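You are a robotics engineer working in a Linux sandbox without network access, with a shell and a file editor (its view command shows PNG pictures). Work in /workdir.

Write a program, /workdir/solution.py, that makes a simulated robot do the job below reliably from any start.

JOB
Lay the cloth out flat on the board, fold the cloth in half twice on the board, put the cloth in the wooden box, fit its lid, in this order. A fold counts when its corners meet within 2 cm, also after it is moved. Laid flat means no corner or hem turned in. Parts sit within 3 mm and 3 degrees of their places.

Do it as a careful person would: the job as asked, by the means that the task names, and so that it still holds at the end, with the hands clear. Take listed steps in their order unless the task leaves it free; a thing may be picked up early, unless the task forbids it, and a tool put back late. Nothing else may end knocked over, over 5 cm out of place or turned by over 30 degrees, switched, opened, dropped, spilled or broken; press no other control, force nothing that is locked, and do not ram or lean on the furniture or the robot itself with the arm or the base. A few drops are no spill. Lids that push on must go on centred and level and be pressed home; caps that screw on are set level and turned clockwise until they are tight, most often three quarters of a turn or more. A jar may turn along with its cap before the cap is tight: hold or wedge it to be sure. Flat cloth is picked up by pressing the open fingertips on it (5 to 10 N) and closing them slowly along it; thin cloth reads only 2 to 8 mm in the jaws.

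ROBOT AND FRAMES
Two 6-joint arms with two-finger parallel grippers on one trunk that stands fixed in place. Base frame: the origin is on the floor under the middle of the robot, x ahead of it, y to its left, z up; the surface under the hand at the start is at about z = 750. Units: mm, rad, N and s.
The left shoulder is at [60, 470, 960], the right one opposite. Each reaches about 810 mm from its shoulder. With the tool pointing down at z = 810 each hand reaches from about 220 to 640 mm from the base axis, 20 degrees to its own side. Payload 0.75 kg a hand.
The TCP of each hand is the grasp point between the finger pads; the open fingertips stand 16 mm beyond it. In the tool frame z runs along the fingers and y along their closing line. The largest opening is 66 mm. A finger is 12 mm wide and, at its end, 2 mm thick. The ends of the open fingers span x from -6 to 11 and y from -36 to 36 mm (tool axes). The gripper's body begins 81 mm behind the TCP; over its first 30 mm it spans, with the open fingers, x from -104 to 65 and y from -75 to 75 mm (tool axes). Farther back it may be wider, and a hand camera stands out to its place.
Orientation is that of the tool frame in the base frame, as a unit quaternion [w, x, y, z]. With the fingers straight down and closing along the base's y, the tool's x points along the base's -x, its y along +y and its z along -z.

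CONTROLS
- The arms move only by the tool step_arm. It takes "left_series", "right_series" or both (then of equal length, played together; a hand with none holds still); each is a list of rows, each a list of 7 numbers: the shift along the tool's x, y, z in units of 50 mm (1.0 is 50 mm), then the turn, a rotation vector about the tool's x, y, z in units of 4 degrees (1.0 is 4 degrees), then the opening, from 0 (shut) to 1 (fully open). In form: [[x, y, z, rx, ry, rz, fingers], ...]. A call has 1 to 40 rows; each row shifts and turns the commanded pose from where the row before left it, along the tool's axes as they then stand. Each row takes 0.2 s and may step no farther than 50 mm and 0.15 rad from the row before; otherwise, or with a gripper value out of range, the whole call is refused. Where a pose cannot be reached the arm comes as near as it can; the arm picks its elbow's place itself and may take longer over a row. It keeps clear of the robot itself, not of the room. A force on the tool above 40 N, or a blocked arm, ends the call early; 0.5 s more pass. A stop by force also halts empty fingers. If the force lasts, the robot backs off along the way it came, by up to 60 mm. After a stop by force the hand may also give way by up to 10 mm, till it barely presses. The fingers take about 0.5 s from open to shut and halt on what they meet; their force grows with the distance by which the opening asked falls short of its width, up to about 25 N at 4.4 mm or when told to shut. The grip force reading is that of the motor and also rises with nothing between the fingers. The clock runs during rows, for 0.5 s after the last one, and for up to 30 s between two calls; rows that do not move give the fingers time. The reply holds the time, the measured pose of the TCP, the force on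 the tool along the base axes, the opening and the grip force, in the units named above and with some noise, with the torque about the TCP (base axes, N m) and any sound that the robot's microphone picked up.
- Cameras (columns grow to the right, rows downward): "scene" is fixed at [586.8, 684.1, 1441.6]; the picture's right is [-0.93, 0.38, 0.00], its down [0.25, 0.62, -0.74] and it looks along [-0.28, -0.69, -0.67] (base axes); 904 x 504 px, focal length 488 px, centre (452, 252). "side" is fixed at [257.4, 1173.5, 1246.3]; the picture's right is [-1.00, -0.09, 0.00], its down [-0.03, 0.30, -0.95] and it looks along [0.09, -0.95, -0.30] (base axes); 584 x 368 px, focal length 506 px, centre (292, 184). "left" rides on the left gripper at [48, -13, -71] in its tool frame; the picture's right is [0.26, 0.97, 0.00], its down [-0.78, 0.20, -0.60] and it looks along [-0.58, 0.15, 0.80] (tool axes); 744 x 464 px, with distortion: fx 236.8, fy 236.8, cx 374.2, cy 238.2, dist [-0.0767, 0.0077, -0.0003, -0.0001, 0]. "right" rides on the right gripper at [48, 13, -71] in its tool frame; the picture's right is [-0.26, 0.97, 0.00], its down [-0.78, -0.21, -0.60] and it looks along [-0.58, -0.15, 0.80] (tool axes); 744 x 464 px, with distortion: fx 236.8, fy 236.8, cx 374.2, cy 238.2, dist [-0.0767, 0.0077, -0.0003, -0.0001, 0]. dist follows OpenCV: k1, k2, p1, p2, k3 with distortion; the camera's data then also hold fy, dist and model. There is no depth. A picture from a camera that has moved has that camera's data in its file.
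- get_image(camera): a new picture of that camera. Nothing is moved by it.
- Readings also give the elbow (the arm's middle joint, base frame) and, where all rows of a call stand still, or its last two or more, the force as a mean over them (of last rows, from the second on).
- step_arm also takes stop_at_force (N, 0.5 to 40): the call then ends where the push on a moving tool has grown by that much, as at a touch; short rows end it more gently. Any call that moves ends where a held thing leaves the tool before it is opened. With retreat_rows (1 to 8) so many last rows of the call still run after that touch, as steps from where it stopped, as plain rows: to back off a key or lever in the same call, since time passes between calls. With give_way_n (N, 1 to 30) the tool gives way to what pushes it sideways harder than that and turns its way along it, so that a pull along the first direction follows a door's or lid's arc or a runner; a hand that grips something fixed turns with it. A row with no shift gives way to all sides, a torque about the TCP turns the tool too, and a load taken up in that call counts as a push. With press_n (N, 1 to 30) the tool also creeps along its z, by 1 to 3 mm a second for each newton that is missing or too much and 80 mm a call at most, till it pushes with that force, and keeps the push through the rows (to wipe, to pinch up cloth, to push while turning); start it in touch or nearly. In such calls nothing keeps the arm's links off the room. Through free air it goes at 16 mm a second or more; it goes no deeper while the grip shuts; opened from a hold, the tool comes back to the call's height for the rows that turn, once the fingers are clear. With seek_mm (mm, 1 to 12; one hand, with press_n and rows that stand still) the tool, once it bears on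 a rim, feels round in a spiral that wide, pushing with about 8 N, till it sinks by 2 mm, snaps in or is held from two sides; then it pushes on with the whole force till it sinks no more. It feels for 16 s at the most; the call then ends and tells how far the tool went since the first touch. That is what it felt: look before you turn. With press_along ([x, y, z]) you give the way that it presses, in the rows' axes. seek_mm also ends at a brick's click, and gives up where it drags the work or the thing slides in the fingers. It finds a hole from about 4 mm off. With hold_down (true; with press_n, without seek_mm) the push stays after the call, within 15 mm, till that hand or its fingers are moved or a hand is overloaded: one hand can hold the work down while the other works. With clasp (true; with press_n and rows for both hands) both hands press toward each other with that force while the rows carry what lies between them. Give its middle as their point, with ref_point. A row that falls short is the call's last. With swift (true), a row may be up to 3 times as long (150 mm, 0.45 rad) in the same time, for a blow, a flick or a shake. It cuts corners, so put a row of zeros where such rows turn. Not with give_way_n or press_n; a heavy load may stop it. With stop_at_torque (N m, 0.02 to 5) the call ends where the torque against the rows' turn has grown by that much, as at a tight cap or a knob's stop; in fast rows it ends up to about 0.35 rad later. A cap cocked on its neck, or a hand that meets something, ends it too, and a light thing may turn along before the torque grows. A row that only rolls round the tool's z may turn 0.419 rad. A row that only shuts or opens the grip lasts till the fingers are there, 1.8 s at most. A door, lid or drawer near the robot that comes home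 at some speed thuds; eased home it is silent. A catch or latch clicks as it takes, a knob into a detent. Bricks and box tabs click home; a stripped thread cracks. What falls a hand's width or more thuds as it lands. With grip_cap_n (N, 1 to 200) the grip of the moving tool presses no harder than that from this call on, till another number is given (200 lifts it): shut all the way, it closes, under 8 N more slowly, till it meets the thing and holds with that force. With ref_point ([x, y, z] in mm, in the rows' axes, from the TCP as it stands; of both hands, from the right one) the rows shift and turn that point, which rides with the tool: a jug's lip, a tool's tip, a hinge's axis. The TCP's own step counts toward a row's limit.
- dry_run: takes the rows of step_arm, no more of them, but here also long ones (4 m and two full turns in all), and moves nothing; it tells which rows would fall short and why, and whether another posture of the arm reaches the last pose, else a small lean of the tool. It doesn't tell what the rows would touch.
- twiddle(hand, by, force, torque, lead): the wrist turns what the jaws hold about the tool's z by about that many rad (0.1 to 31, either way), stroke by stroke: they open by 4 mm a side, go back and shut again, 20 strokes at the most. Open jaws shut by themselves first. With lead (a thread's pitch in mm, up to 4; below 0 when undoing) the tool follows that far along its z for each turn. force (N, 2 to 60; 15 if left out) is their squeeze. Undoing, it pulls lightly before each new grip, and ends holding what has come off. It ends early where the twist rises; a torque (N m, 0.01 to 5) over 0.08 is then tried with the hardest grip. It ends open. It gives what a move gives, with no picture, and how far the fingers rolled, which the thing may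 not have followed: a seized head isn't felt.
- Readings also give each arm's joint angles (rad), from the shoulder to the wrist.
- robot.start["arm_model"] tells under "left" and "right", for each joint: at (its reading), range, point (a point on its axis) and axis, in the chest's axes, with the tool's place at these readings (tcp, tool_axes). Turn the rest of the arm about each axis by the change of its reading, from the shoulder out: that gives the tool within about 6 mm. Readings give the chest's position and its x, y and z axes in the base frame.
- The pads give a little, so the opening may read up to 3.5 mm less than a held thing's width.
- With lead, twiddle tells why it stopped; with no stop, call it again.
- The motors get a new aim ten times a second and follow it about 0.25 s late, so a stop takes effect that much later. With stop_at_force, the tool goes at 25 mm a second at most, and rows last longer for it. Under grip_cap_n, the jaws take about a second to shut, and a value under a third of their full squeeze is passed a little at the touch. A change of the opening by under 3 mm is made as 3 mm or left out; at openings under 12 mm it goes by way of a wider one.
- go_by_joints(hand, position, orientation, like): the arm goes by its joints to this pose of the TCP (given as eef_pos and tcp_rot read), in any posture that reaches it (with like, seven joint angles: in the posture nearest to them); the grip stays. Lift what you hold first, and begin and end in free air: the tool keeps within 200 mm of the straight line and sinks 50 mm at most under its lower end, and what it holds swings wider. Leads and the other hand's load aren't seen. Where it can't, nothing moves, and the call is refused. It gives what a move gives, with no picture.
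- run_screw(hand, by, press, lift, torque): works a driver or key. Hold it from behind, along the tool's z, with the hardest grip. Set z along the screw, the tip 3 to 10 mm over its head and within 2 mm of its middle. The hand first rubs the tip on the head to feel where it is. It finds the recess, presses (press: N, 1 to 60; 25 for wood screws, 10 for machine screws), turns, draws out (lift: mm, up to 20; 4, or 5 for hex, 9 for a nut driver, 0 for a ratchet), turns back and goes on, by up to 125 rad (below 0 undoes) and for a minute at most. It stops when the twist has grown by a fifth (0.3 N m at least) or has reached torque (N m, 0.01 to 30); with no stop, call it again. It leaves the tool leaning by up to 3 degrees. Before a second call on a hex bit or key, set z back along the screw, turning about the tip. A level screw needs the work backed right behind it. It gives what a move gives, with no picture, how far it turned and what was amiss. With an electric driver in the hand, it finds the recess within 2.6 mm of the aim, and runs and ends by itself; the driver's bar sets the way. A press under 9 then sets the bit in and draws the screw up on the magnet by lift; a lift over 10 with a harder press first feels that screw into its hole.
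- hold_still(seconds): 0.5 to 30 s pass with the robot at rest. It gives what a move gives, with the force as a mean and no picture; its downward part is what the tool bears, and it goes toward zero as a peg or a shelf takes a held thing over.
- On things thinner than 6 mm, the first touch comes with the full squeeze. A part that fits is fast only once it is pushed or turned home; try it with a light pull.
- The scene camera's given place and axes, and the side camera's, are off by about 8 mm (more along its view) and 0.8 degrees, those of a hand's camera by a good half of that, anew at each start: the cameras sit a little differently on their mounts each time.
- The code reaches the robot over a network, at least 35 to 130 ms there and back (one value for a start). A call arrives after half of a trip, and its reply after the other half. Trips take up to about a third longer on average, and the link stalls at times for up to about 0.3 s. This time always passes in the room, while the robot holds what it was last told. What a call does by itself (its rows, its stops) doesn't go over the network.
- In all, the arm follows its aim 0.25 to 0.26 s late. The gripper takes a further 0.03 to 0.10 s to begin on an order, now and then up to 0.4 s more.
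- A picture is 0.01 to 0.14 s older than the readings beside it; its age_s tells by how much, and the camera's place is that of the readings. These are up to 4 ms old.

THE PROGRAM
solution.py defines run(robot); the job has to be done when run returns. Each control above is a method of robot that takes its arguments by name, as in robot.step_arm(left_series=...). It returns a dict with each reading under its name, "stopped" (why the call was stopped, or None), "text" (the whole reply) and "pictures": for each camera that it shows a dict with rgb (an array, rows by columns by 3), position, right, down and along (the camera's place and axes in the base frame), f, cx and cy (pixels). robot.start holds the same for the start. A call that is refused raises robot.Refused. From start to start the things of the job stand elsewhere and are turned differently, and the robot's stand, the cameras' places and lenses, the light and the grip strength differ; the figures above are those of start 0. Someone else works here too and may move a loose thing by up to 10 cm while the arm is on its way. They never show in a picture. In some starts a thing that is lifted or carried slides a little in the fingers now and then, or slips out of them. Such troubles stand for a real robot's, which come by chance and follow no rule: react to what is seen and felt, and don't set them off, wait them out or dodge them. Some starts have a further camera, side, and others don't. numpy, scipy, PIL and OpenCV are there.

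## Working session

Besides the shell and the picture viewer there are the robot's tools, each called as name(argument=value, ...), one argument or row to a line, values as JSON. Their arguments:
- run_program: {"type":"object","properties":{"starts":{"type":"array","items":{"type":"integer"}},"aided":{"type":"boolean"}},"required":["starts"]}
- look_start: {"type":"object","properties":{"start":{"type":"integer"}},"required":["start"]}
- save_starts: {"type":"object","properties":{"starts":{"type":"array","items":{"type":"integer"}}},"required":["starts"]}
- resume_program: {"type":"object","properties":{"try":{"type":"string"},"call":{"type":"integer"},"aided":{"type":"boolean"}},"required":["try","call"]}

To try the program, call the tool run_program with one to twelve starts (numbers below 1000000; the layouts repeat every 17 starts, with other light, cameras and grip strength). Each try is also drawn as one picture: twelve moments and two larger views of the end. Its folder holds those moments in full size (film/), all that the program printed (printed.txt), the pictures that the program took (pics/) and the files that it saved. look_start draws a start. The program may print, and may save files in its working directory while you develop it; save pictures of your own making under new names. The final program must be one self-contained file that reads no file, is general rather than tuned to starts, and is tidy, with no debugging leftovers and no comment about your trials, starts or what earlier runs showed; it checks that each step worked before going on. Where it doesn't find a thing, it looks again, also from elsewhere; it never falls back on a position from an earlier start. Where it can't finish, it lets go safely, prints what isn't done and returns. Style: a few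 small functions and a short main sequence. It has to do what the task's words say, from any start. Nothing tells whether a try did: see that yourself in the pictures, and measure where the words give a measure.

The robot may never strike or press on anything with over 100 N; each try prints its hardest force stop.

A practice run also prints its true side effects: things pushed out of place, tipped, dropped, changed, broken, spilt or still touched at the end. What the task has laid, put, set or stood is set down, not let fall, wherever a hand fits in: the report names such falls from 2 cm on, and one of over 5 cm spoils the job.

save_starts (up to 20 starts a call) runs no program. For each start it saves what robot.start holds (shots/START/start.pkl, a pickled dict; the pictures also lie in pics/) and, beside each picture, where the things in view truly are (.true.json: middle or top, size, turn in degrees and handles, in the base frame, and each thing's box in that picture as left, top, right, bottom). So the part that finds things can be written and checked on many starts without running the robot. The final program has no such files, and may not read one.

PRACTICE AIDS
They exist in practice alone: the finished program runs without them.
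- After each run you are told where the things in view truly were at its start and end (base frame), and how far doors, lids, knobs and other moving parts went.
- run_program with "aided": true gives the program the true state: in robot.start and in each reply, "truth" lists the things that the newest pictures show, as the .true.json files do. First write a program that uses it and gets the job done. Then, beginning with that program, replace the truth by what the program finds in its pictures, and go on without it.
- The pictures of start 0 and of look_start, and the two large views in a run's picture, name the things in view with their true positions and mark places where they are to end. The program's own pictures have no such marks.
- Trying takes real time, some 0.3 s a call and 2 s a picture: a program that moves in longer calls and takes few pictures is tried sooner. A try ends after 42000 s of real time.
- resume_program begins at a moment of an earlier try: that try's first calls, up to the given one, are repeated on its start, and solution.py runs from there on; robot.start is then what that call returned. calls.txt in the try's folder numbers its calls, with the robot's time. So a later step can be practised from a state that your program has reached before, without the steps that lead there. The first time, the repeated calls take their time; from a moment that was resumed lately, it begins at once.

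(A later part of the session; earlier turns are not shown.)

View /workdir/tmp/sc0.png

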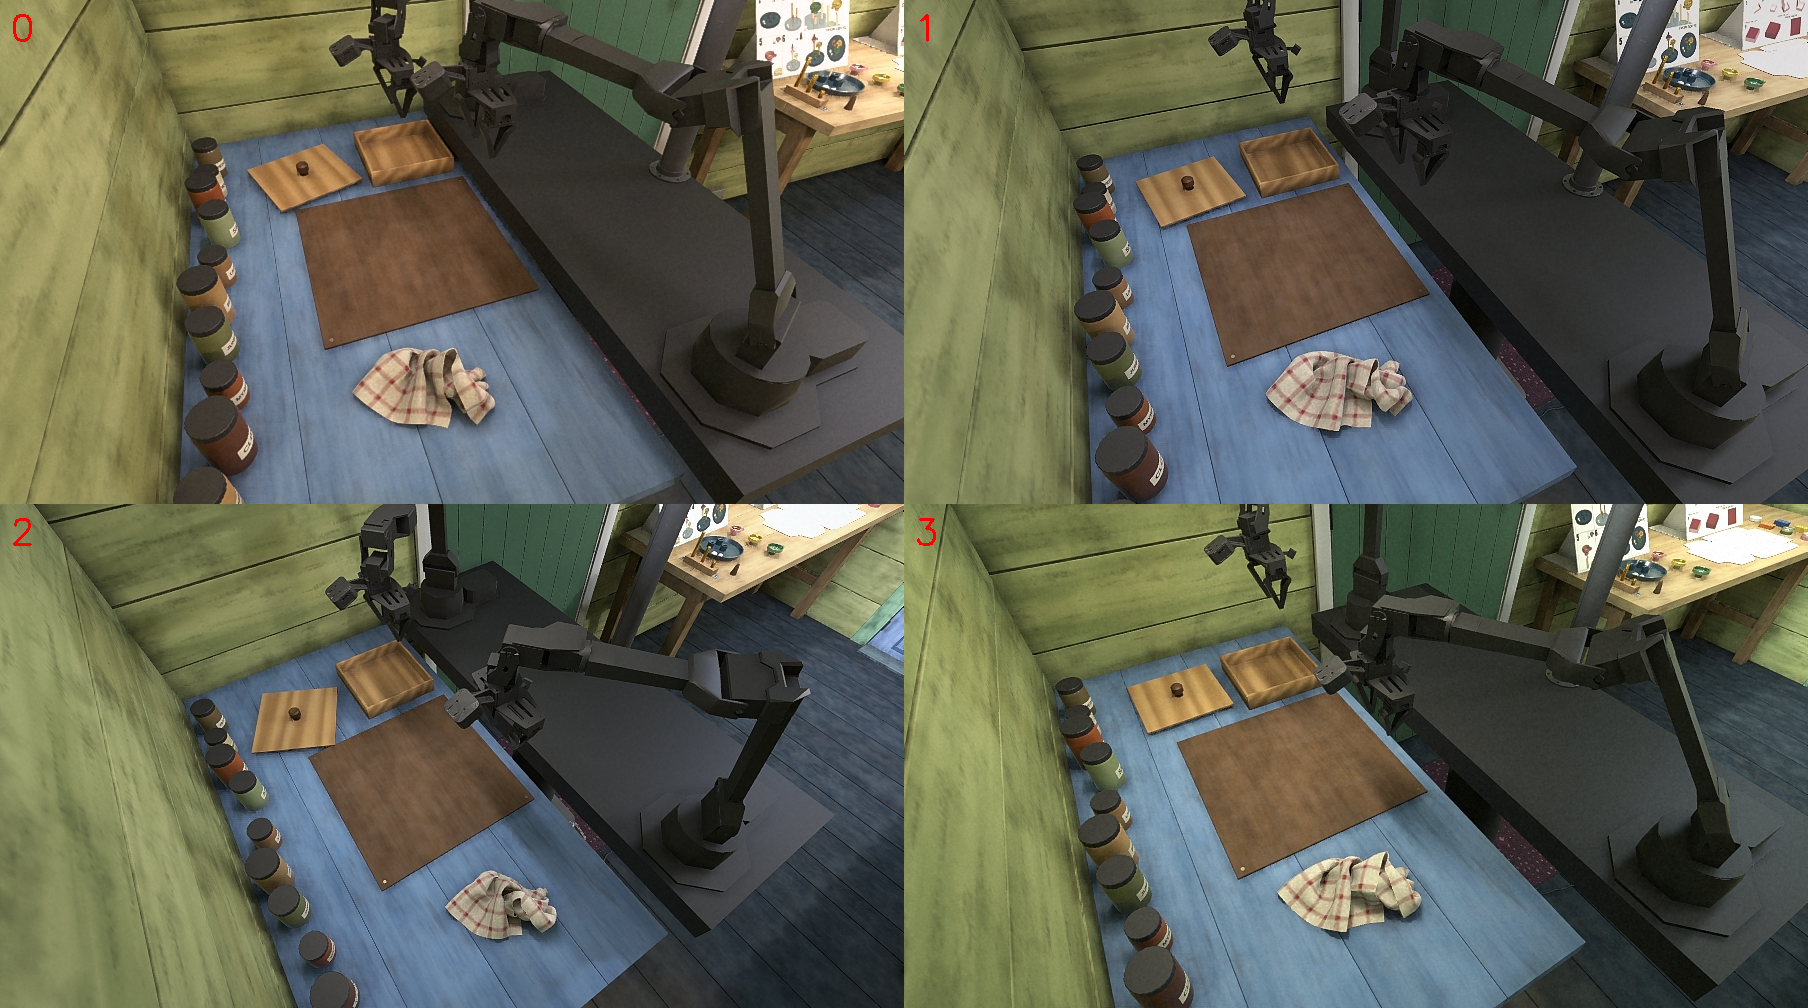

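View /workdir/tmp/sc1.png

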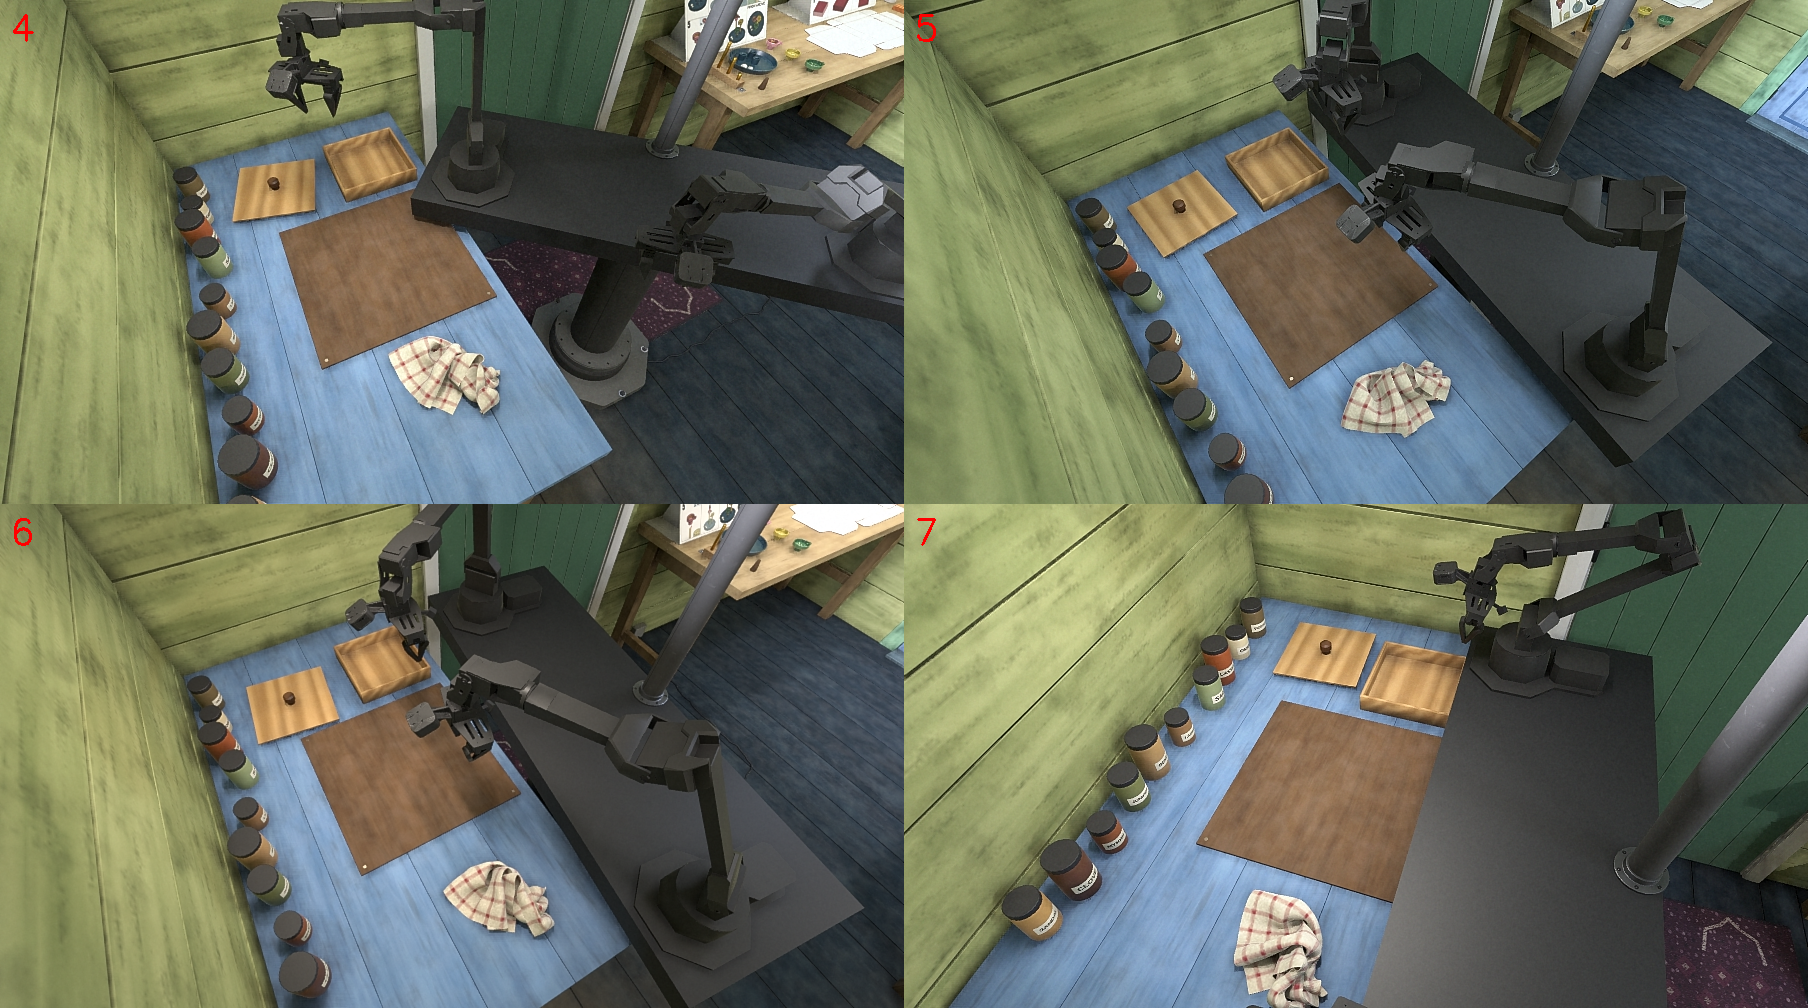

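View /workdir/tmp/sc2.png

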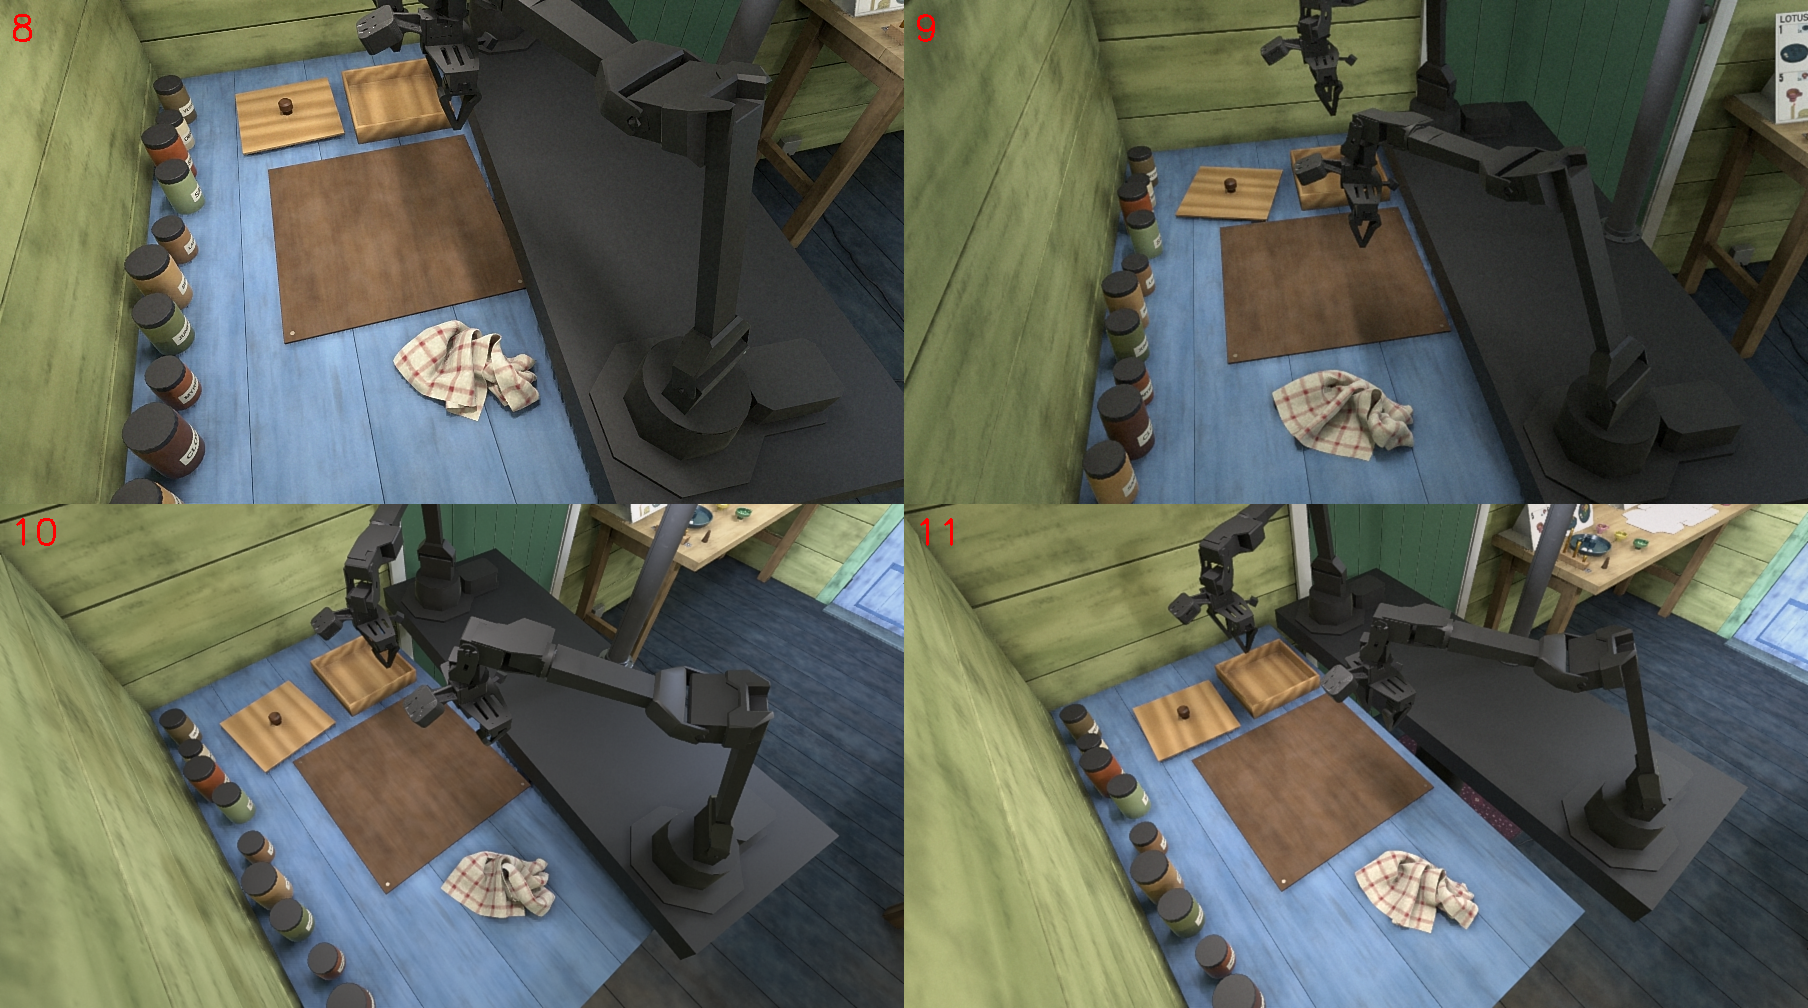

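View /workdir/tmp/sc3.png

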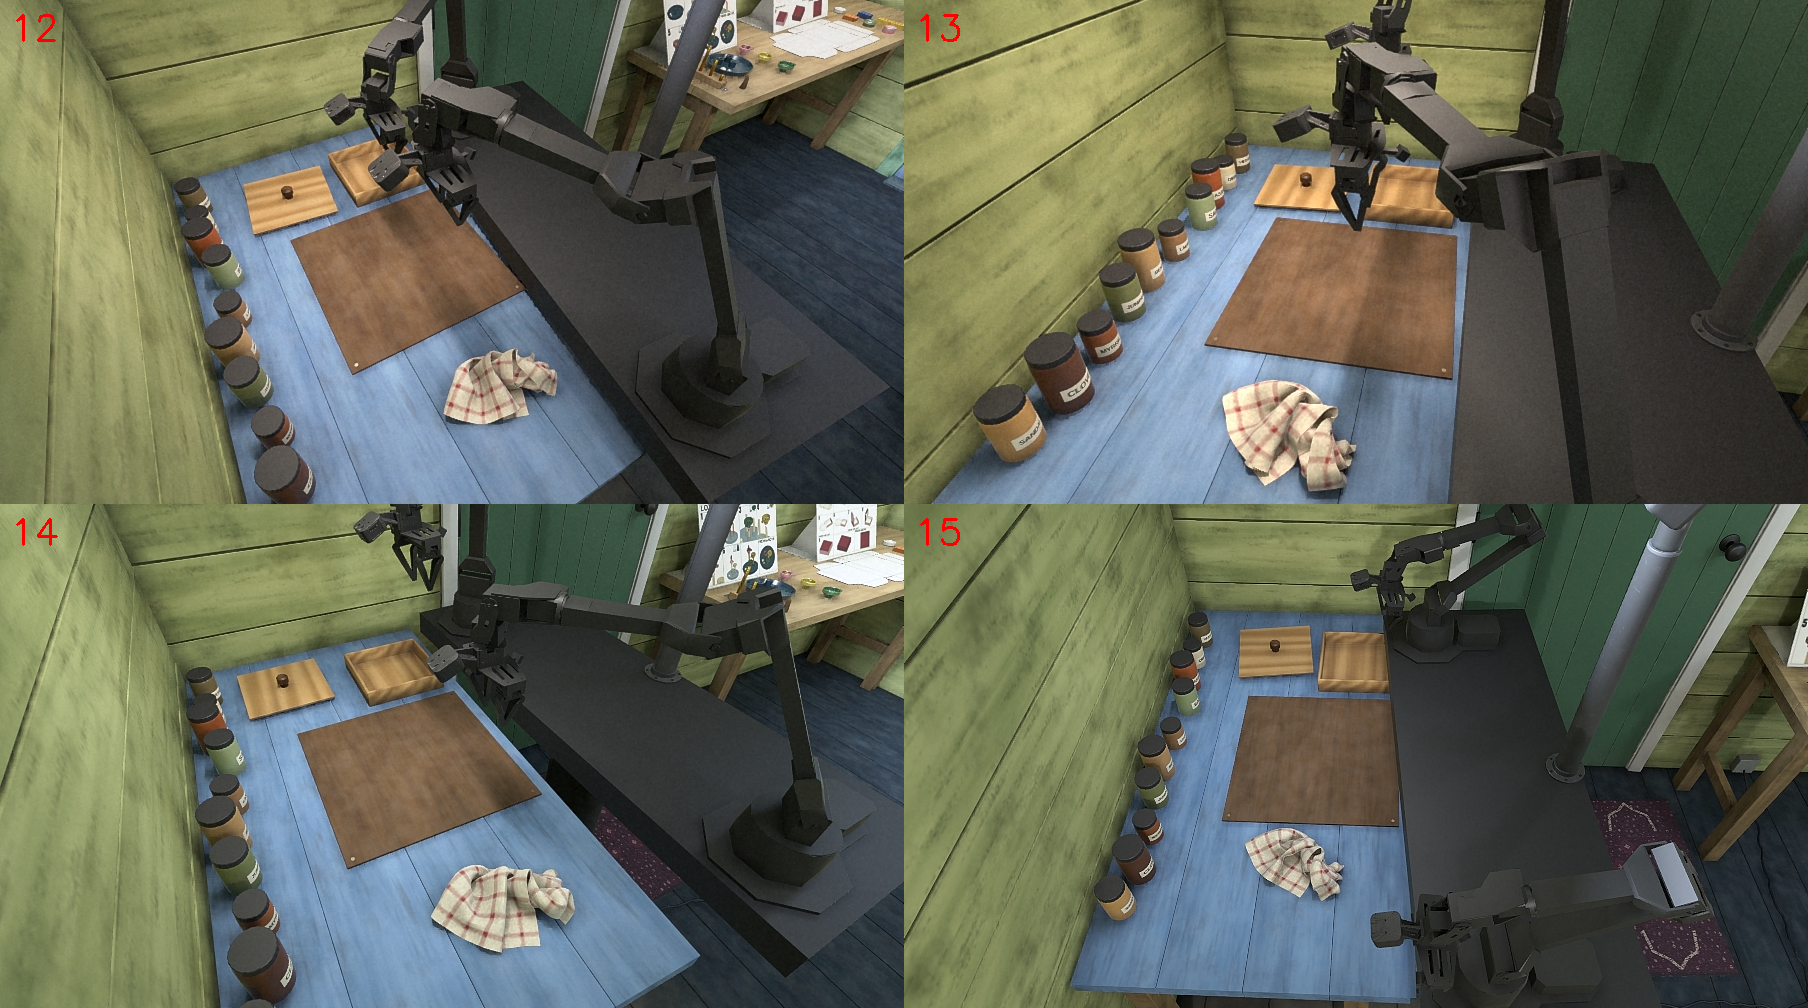

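View /workdir/tmp/sc4.png

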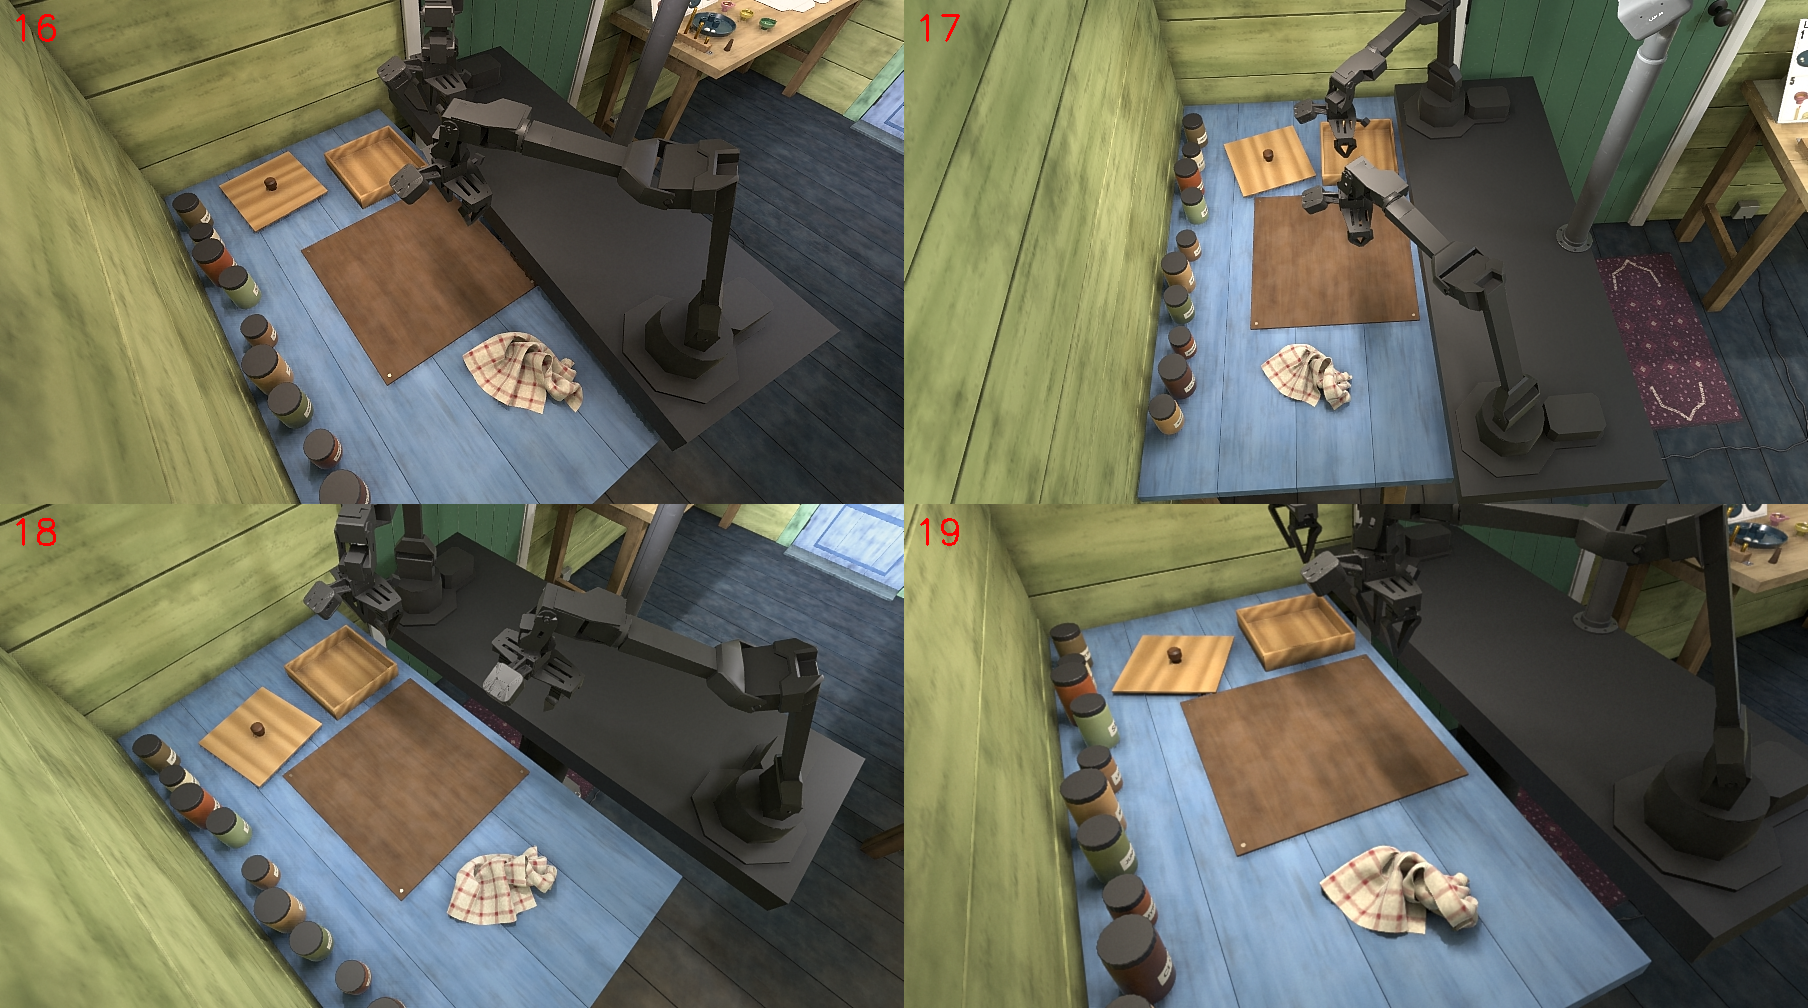

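```bash
cd /workdir && which gcc g++ cc clang tcc rustc go; python3 --version; pip list 2>/dev/null | head -40; cat > geo.py <<'E'
import numpy as np, cv2, pickle, json
def proj(p,P):
    P=np.atleast_2d(np.asarray(P,float)); d=P-p['position']
    x=d@p['right']/(d@p['along']); y=d@p['down']/(d@p['along'])
    if 'dist' in p:
        k1,k2,p1,p2,k3=p['dist']; r2=x*x+y*y; s=1+k1*r2+k2*r2*r2+k3*r2**3
        x,y=x*s+2*p1*x*y+p2*(r2+2*x*x), y*s+p1*(r2+2*y*y)+2*p2*x*y
    return np.c_[p['cx']+p['f']*x,p['cy']+p.get('fy',p['f'])*y]
E
python3 -c "
from geo import *
ims=[]
for s in [0,1,3,4,5,7,8,9,11,13,14,16]:
    d=pickle.load(open(f'shots/{s}/start.pkl','rb'))
    t=json.load(open(f'shots/{s}/pics/000_scene.true.json'))['things'][0]
    p=d['pictures']['scene']; c=proj(p,t['centre'])[0]; k=2.6
    M=np.array([[k,0,220-k*c[0]],[0,k,160-k*c[1]]])
    im=cv2.warpAffine(p['rgb'][:,:,::-1].copy(),M,(440,330),flags=cv2.INTER_CUBIC)
    for i,q in enumerate(proj(p,t['own_corners'])):
        q=M@[*q,1]; cv2.circle(im,tuple(q.astype(int)),3,(0,255,0),-1); cv2.putText(im,str(i),tuple(q.astype(int)+4),0,.6,(0,255,255),2)
    cv2.putText(im,str(s),(10,30),0,1,(0,0,255),2); ims.append(im)
cv2.imwrite('tmp/a.png',np.vstack([np.hstack(ims[i:i+4]) for i in (0,4,8)]))
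"
```

```text
Python 3.13.15which: no gcc in (/usr/local/sbin:/usr/local/bin:/usr/sbin:/usr/bin:/sbin:/bin)
which: no g++ in (/usr/local/sbin:/usr/local/bin:/usr/sbin:/usr/bin:/sbin:/bin)
which: no cc in (/usr/local/sbin:/usr/local/bin:/usr/sbin:/usr/bin:/sbin:/bin)
which: no clang in (/usr/local/sbin:/usr/local/bin:/usr/sbin:/usr/bin:/sbin:/bin)
which: no tcc in (/usr/local/sbin:/usr/local/bin:/usr/sbin:/usr/bin:/sbin:/bin)
which: no rustc in (/usr/local/sbin:/usr/local/bin:/usr/sbin:/usr/bin:/sbin:/bin)
which: no go in (/usr/local/sbin:/usr/local/bin:/usr/sbin:/usr/bin:/sbin:/bin)
```

View /workdir/tmp/a.png

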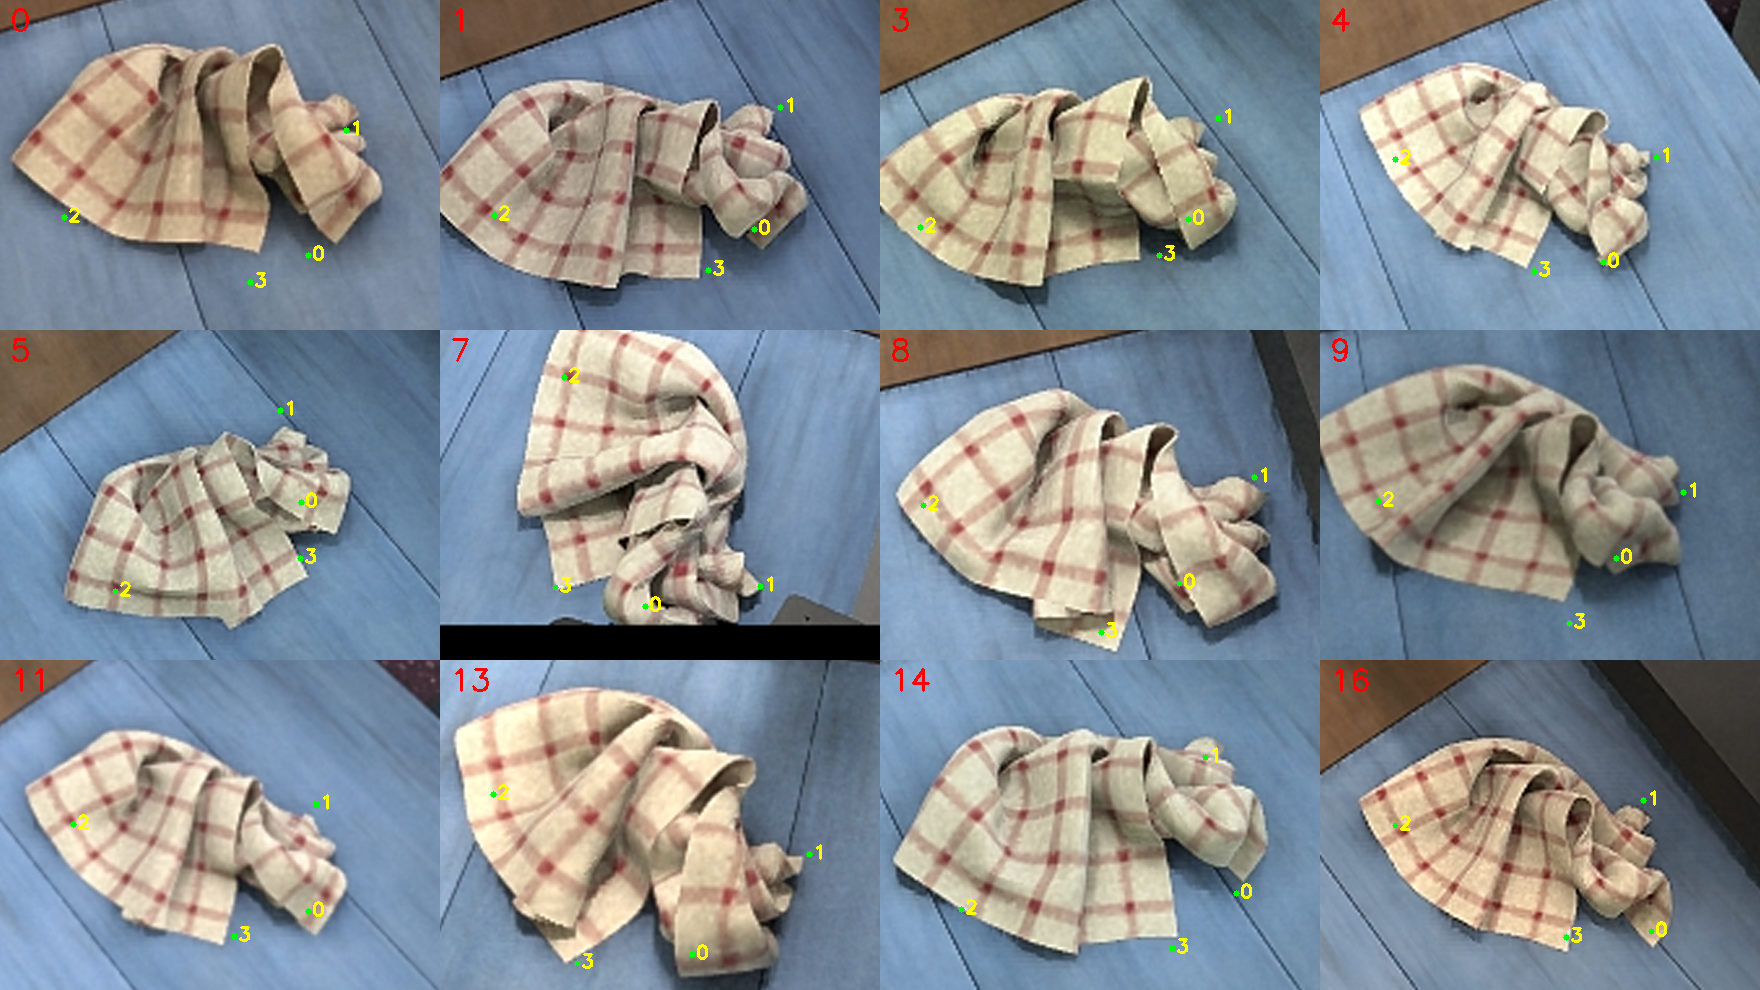

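```bash
cd /workdir && mkdir -p dev && cat > dev/base.py <<'E'
import numpy as np, cv2, pickle, time
from scipy.spatial.transform import Rotation as Rot
np.set_printoptions(precision=1, suppress=True, linewidth=200)
SH={'left':np.array([60,470.,960]),'right':np.array([60,-470.,960])}
def qmat(q): return Rot.from_quat([q[1],q[2],q[3],q[0]]).as_matrix()
def tool(yaw=0,tilt=0,az=None):
    """fingers down, turned by yaw about z, tips leaning by tilt toward azimuth az (deg)"""
    az=np.radians(yaw if az is None else az)
    return Rot.from_rotvec(np.radians(tilt)*np.array([np.sin(az),-np.cos(az),0])).as_matrix()@Rot.from_euler('z',yaw,degrees=True).as_matrix()@np.diag([-1.,1,-1])
class Rig:
    def __init__(s,robot):
        s.r=robot; s.last=robot.start; s.n=0; s.log=[]
        s.cmd={h:[np.array(robot.start[h+'_eef_pos'],float),qmat(robot.start[h+'_tcp_rot']),1.0 if robot.start[h+'_width']>12 else 0.] for h in SH}
        s.t0=time.time()
    def pos(s,h): return np.array(s.last[h+'_eef_pos'],float)
    def rot(s,h): return qmat(s.last[h+'_tcp_rot'])
    def note(s,r,tag,hands=()):
        s.last={**s.last,**r}
        out=f"[{tag}] t={r.get('time_s')} real={time.time()-s.t0:.0f} stop={r.get('stopped')} pics={list(r.get('pictures',{}))}"
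        for h in hands:
            e=Rot.from_matrix(s.rot(h)@s.cmd[h][1].T).as_rotvec(degrees=True)
            out+=f"\n    {h} pos={s.pos(h)} err={s.pos(h)-s.cmd[h][0]} rerr={e} F={r[h+'_force']} w={r[h+'_width']} g={r[h+'_grasp_force']}"
        print(out,flush=True)
    def go(s,tag='',v=30,w=0.14,n=None,**kw):
        tg={h:kw.pop(h) for h in list(kw) if h in SH}
        tg={h:(t if isinstance(t,list) else [t]) for h,t in tg.items()}
        rows={h:[] for h in tg}
        for i in range(max(len(t) for t in tg.values())):
            seg={}; m=1
            for h,t in tg.items():
                p,R,g=t[min(i,len(t)-1)]; c=s.cmd[h]
                p=c[0] if p is None else np.array(p,float); R=c[1] if R is None else R; g=c[2] if g is None else g
                rv=Rot.from_matrix(c[1].T@R).as_rotvec(); seg[h]=(p,R,g,rv)
                m=max(m,int(np.ceil(np.linalg.norm(p-c[0])/v)),int(np.ceil(np.linalg.norm(rv)/w)))
            if n: m=max(m,n)
            for h,(p,R,g,rv) in seg.items():
                c=s.cmd[h]
                for k in range(m):
                    Rk=c[1]@Rot.from_rotvec(rv*k/m).as_matrix()
                    rows[h].append([*(Rk.T@(p-c[0])/m/50).tolist(),*(np.degrees(rv)/m/4).tolist(),float(np.clip(c[2]+(g-c[2])*(k+1)/m,0,1))])
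                s.cmd[h]=[p,R,g]
        N=len(next(iter(rows.values())))
        for a in range(0,N,40):
            r=s.r.step_arm(**{h+'_series':x[a:a+40] for h,x in rows.items()},**kw)
        s.note(r,tag,tg); return r
    def look(s,*cams,tag=''):
        for c in cams:
            r=s.r.get_image(camera=c); s.log.append((tag,c,{**s.last,**r}))
            for t in r.get('truth',[]) if isinstance(r.get('truth',[]),list) else r['truth']['things']:
                if t['name']=='cloth' and c==cams[-1]: print('   cloth',{k:t[k] for k in t if k not in('name','box','corners')})
        pickle.dump(s.log,open('log.pkl','wb'))
        return r
def truth(r,name):
    T=r['truth']; T=T if isinstance(T,list) else T['things']
    return next(t for t in T if t['name']==name)
E
cat > dev/e1.py <<'E'
def run(robot):
    g=Rig(robot); print(robot.start['truth'])
    cl=truth(robot.start,'cloth'); c=np.array(cl['own_corners']); B=np.array(truth(robot.start,'board')['top'])
    r=g.go('above',left=(np.array(cl['centre'])+[-60,0,200],tool(0,-20),1))
    print(r['text']); print(r.keys())
    r=g.look('left',tag='above'); print(r.keys(), r['text'])
    g.go('still',left=(None,None,None),n=2)
    g.go('still',left=(None,None,None),n=2)
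    p=c[3]+[10,-14,0]
    g.go('over',left=(p+[0,0,80],tool(0),.5))
    g.look('left',tag='over')
    g.go('low',left=(p+[0,0,35],tool(0),.5))
    g.look('left',tag='low')
    r=g.go('press',left=(None,None,None),n=10,press_n=7); print(r['text'])
    g.look('left',tag='pressed')
    r=g.go('close',left=(None,None,0),n=8,press_n=7); print(r['text'])
    g.look('left','scene',tag='closed')
    g.cmd['left'][0]=g.pos('left')
    g.go('lift',left=(p+[0,0,120],tool(0),0))
    g.look('left','scene',tag='lift')
    g.go('lift',left=([400,150,1200],tool(0,45,-45),0))
    g.look('left','right','side','scene',tag='lift2')
E
cat > mk.sh <<'E'
#!/bin/bash
cd /workdir; cat "$@" > solution.py; python3 -m py_compile solution.py; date
E
chmod +x mk.sh; ./mk.sh dev/base.py dev/e1.py
```

```text
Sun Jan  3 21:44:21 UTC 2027
```

run_program(
  starts=[0],
  aided=true,
)

```text
start 0: the program ran to its end; ended at 24 s after 21 calls; force stops 0; side effects: paste cloth is still touched; picture: runs/002_start0/film.png
truly, at the start (base frame, mm): cloth middle [456.0, 279.0, 765.0], its own corners [[426.0, 346.0, 745.0], [372.0, 281.0, 751.0], [552.0, 269.0, 745.0], [464.0, 349.0, 746.0]], 23% lying open; board top [398.0, -69.0, 750.0], turned -91.0 degrees; cloth box top [301.0, -417.0, 750.0], turned -91.0 degrees; wooden lid middle [562.0, -417.0, 766.0], turned -73.0 degrees; wooden box middle [301.0, -417.0, 767.0], turned -91.0 degrees
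truly, at the end (base frame, mm): cloth middle [415.0, 146.0, 975.0], its own corners [[331.0, 106.0, 898.0], [433.0, 90.0, 777.0], [389.0, 176.0, 913.0], [400.0, 146.0, 1165.0]], 15% lying open; board top [398.0, -69.0, 750.0], turned -91.0 degrees; cloth box top [301.0, -417.0, 750.0], turned -91.0 degrees; wooden lid middle [562.0, -417.0, 766.0], turned -73.0 degrees; wooden box middle [301.0, -417.0, 767.0], turned -91.0 degrees
: [-0.006, -0.002, 1.0, -0.005]
right_force: [-0.1, 0.3, -0.7]
right_mean force: [0.4, 0.55, 0.02]
right_torque: [-0.03, -0.03, -0.03]
right_width: 66.0
right_grasp_force: 0.1
right_joint angles: [0.712, 0.147, 0.0, 1.566, 0.0, 1.445, 0.709]
right_elbow: [138.0, -403.0, 1247.9]
left joints allow a turn about the tool's z of: [3.316, -2.618]
chest position: [-0.1, -0.0, 959.9]
chest axes: [[1.0, 0.0, 0.0003], [0.0, 1.0, 0.0001], [-0.0003, -0.0001, 1.0]]
   cloth {'centre': [456.0, 279.0, 763.0], 'top_z': 816.0, 'own_corners': [[425.0, 346.0, 745.0], [371.0, 282.0, 751.0], [552.0, 269.0, 745.0], [465.0, 350.0, 745.0]], 'lies_open': 0.23}
[close] t=18.7 real=38 stop=None pics=[]
    left pos=[477.2 328.6 762.1] err=[  3.2  -6.4 -18.9] rerr=[-1.1 -1.  -0.1] F=[1.7, -0.5, 9.9] w=2.1 g=25.0
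time_s: 18.7
left_eef_pos: [477.2, 328.6, 762.1]
left_tcp_rot: [0.009, 0.001, 1.0, -0.01]
left_force: [1.7, -0.5, 9.9]
left_mean force: [0.98, -0.11, 9.38]
left_torque: [0.08, 0.22, -0.02]
left_width: 2.1
left_grasp_force: 25.0
left_joint angles: [0.321, 0.613, 0.0, 1.731, 0.019, 0.777, 0.305]
left_elbow: [270.0, 400.1, 1171.1]
right_eef_pos: [360.2, -210.8, 1005.9]
right_tcp_rot: [-0.006, -0.002, 1.0, -0.005]
right_force: [0.3, 0.8, 0.6]
right_mean force: [0.34, 0.45, -0.07]
right_torque: [0.02, -0.05, 0.01]
right_width: 66.0
right_grasp_force: 0.0
right_joint angles: [0.712, 0.147, 0.0, 1.566, 0.0, 1.445, 0.709]
right_elbow: [138.0, -403.0, 1247.9]
left joints allow a turn about the tool's z of: [3.316, -2.618]
chest position: [-0.1, -0.0, 959.9]
chest axes: [[1.0, 0.0, 0.0002], [0.0, 1.0, 0.0001], [-0.0002, -0.0001, 1.0]]
   cloth {'centre': [457.0, 280.0, 763.0], 'top_z': 815.0, 'own_corners': [[425.0, 346.0, 745.0], [371.0, 282.0, 750.0], [552.0, 269.0, 745.0], [469.0, 330.0, 745.0]], 'lies_open': 0.23}
[lift] t=20.3 real=44 stop=None pics=[]
    left pos=[462.7 339.  847.1] err=[-11.3   4.  -18.9] rerr=[-0.3  1.4 -0.1] F=[-0.5, -0.2, -4.5] w=2.1 g=24.8
   cloth {'centre': [455.0, 283.0, 771.0], 'top_z': 841.0, 'own_corners': [[423.0, 344.0, 745.0], [370.0, 281.0, 749.0], [553.0, 269.0, 745.0], [453.0, 341.0, 823.0]], 'lies_open': 0.25}
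[lift] t=23.8 real=54 stop=None pics=[]
    left pos=[ 397.7  158.4 1182.5] err=[ -2.3   8.4 -17.5] rerr=[0.7 1.4 0. ] F=[0.6, -0.2, -3.0] w=2.1 g=25.2
   cloth {'centre': [414.0, 145.0, 975.0], 'top_z': 1190.0, 'own_corners': [[333.0, 105.0, 898.0], [428.0, 85.0, 777.0], [388.0, 176.0, 913.0], [400.0, 146.0, 1165.0]], 'lies_open': 0.15}
```

```bash
cd /workdir; ls
```

```text
__pycache__
dev
geo.py
mk.sh
pics
runs
shots
solution.py
start0
tmp
```

```bash
cd /workdir; ls runs/002_start0 runs/002_start0/*/; cat runs/002_start0/calls.txt | cut -c1-150; grep -E '^\[|^    |^   cloth|dict_keys' runs/002_start0/printed.txt | cut -c1-400
```

```text
runs/002_start0:
calls.txt
film
film.png
log.pkl
pics
printed.txt
solution.py

runs/002_start0/film/:
00_0s.png
01_6s.png
02_6s.png
03_19s.png
04_19s.png
05_19s.png
06_19s.png
07_20s.png
08_20s.png
09_24s.png
10_24s.png
11_24s.png

runs/002_start0/pics/:
000_left.json
000_left.png
000_right.json
000_right.png
000_scene.json
000_scene.png
000_side.json
000_side.png
002_left.json
002_left.png
007_left.json
007_left.png
009_left.json
009_left.png
011_left.json
011_left.png
014_left.json
014_left.png
015_scene.json
015_scene.png
017_left.json
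017_left.png
018_scene.json
018_scene.png
020_left.json
020_left.png
021_right.json
021_right.png
022_side.json
022_side.png
023_scene.json
023_scene.png
1 2.4 s step_arm
2 2.5 s get_image
3 3.5 s step_arm
4 4.5 s step_arm
5 6.3 s step_arm
6 6.3 s get_image
7 7.3 s step_arm
8 7.4 s get_image
9 10.0 s step_arm
10 10.1 s get_image
11 18.7 s step_arm
12 18.8 s get_image
13 18.9 s get_image
14 20.3 s step_arm
15 20.4 s get_image
16 20.5 s get_image
17 23.8 s step_arm
18 23.9 s get_image
19 24.0 s get_image
20 24.1 s get_image
21 24.1 s get_image
[{'name': 'cloth', 'centre': [456.0, 279.0, 765.0], 'corners': [[419.0, 360.0, 745.0], [372.0, 281.0, 751.0], [490.0, 192.0, 757.0], [586.0, 238.0, 751.0]], 'top_z': 820.0, 'own_corners': [[426.0, 346.0, 745.0], [372.0, 281.0, 751.0], [552.0, 269.0, 745.0], [464.0, 349.0, 746.0]], 'lies_open': 0.23}, {'name': 'board', 'top': [398.0, -69.0, 750.0], 'size': [410.0, 410.0], 'yaw': -91.0}, {'name': 'c
[above] t=2.4 real=1 stop=None pics=[]
    left pos=[396.3 278.  969.5] err=[ 0.3 -1.   4.5] rerr=[-0.9 -0.5  0.2] F=[-0.4, 0.4, 0.4] w=66.0 g=0.0
dict_keys(['stopped', 'text', 'time_s', 'left_eef_pos', 'left_tcp_rot', 'left_force', 'left_torque', 'left_width', 'left_grasp_force', 'left_joint angles', 'left_elbow', 'right_eef_pos', 'right_tcp_rot', 'right_force', 'right_torque', 'right_width', 'right_grasp_force', 'right_joint angles', 'right_elbow', "left joints allow a turn about the tool's z of", 'chest position', 'chest axes', 'truth', '
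   cloth {'centre': [456.0, 279.0, 765.0], 'top_z': 820.0, 'own_corners': [[426.0, 346.0, 745.0], [372.0, 281.0, 751.0], [552.0, 269.0, 745.0], [464.0, 349.0, 746.0]], 'lies_open': 0.23}
dict_keys(['stopped', 'text', 'taken', 'truth', 'pictures']) taken
[still] t=3.5 real=3 stop=None pics=[]
    left pos=[395.9 278.1 968.4] err=[-0.1 -0.9  3.4] rerr=[-0.9 -0.3  0. ] F=[-1.4, 0.2, 0.1] w=66.0 g=0.1
[still] t=4.5 real=3 stop=None pics=[]
    left pos=[395.9 278.1 968.4] err=[-0.1 -0.9  3.4] rerr=[-0.9 -0.3  0. ] F=[-1.7, -0.4, 2.6] w=66.0 g=0.0
[over] t=6.3 real=4 stop=None pics=[]
    left pos=[473.5 329.4 830.6] err=[-0.5 -5.6  4.6] rerr=[-0.9  0.1  0. ] F=[1.5, -0.1, 2.0] w=32.7 g=0.0
   cloth {'centre': [456.0, 279.0, 765.0], 'top_z': 820.0, 'own_corners': [[426.0, 346.0, 745.0], [372.0, 281.0, 751.0], [552.0, 269.0, 745.0], [464.0, 349.0, 746.0]], 'lies_open': 0.23}
[low] t=7.3 real=6 stop=None pics=[]
    left pos=[474.3 329.7 785.8] err=[ 0.3 -5.3  4.8] rerr=[-0.9  0.  -0.2] F=[0.9, -0.9, 2.2] w=32.7 g=0.1
   cloth {'centre': [456.0, 279.0, 765.0], 'top_z': 820.0, 'own_corners': [[426.0, 346.0, 745.0], [372.0, 281.0, 751.0], [552.0, 269.0, 745.0], [464.0, 349.0, 746.0]], 'lies_open': 0.23}
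[press] t=10.0 real=12 stop=None pics=[]
    left pos=[475.3 329.5 762.4] err=[  1.3  -5.5 -18.6] rerr=[-1.  -0.3 -0.1] F=[-3.5, 0.8, 14.4] w=32.7 g=0.6
   cloth {'centre': [456.0, 279.0, 763.0], 'top_z': 816.0, 'own_corners': [[425.0, 346.0, 745.0], [371.0, 282.0, 751.0], [552.0, 269.0, 745.0], [465.0, 350.0, 745.0]], 'lies_open': 0.23}
[close] t=18.7 real=38 stop=None pics=[]
    left pos=[477.2 328.6 762.1] err=[  3.2  -6.4 -18.9] rerr=[-1.1 -1.  -0.1] F=[1.7, -0.5, 9.9] w=2.1 g=25.0
   cloth {'centre': [457.0, 280.0, 763.0], 'top_z': 815.0, 'own_corners': [[425.0, 346.0, 745.0], [371.0, 282.0, 750.0], [552.0, 269.0, 745.0], [469.0, 330.0, 745.0]], 'lies_open': 0.23}
[lift] t=20.3 real=44 stop=None pics=[]
    left pos=[462.7 339.  847.1] err=[-11.3   4.  -18.9] rerr=[-0.3  1.4 -0.1] F=[-0.5, -0.2, -4.5] w=2.1 g=24.8
   cloth {'centre': [455.0, 283.0, 771.0], 'top_z': 841.0, 'own_corners': [[423.0, 344.0, 745.0], [370.0, 281.0, 749.0], [553.0, 269.0, 745.0], [453.0, 341.0, 823.0]], 'lies_open': 0.25}
[lift] t=23.8 real=54 stop=None pics=[]
    left pos=[ 397.7  158.4 1182.5] err=[ -2.3   8.4 -17.5] rerr=[0.7 1.4 0. ] F=[0.6, -0.2, -3.0] w=2.1 g=25.2
   cloth {'centre': [414.0, 145.0, 975.0], 'top_z': 1190.0, 'own_corners': [[333.0, 105.0, 898.0], [428.0, 85.0, 777.0], [388.0, 176.0, 913.0], [400.0, 146.0, 1165.0]], 'lies_open': 0.15}
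```

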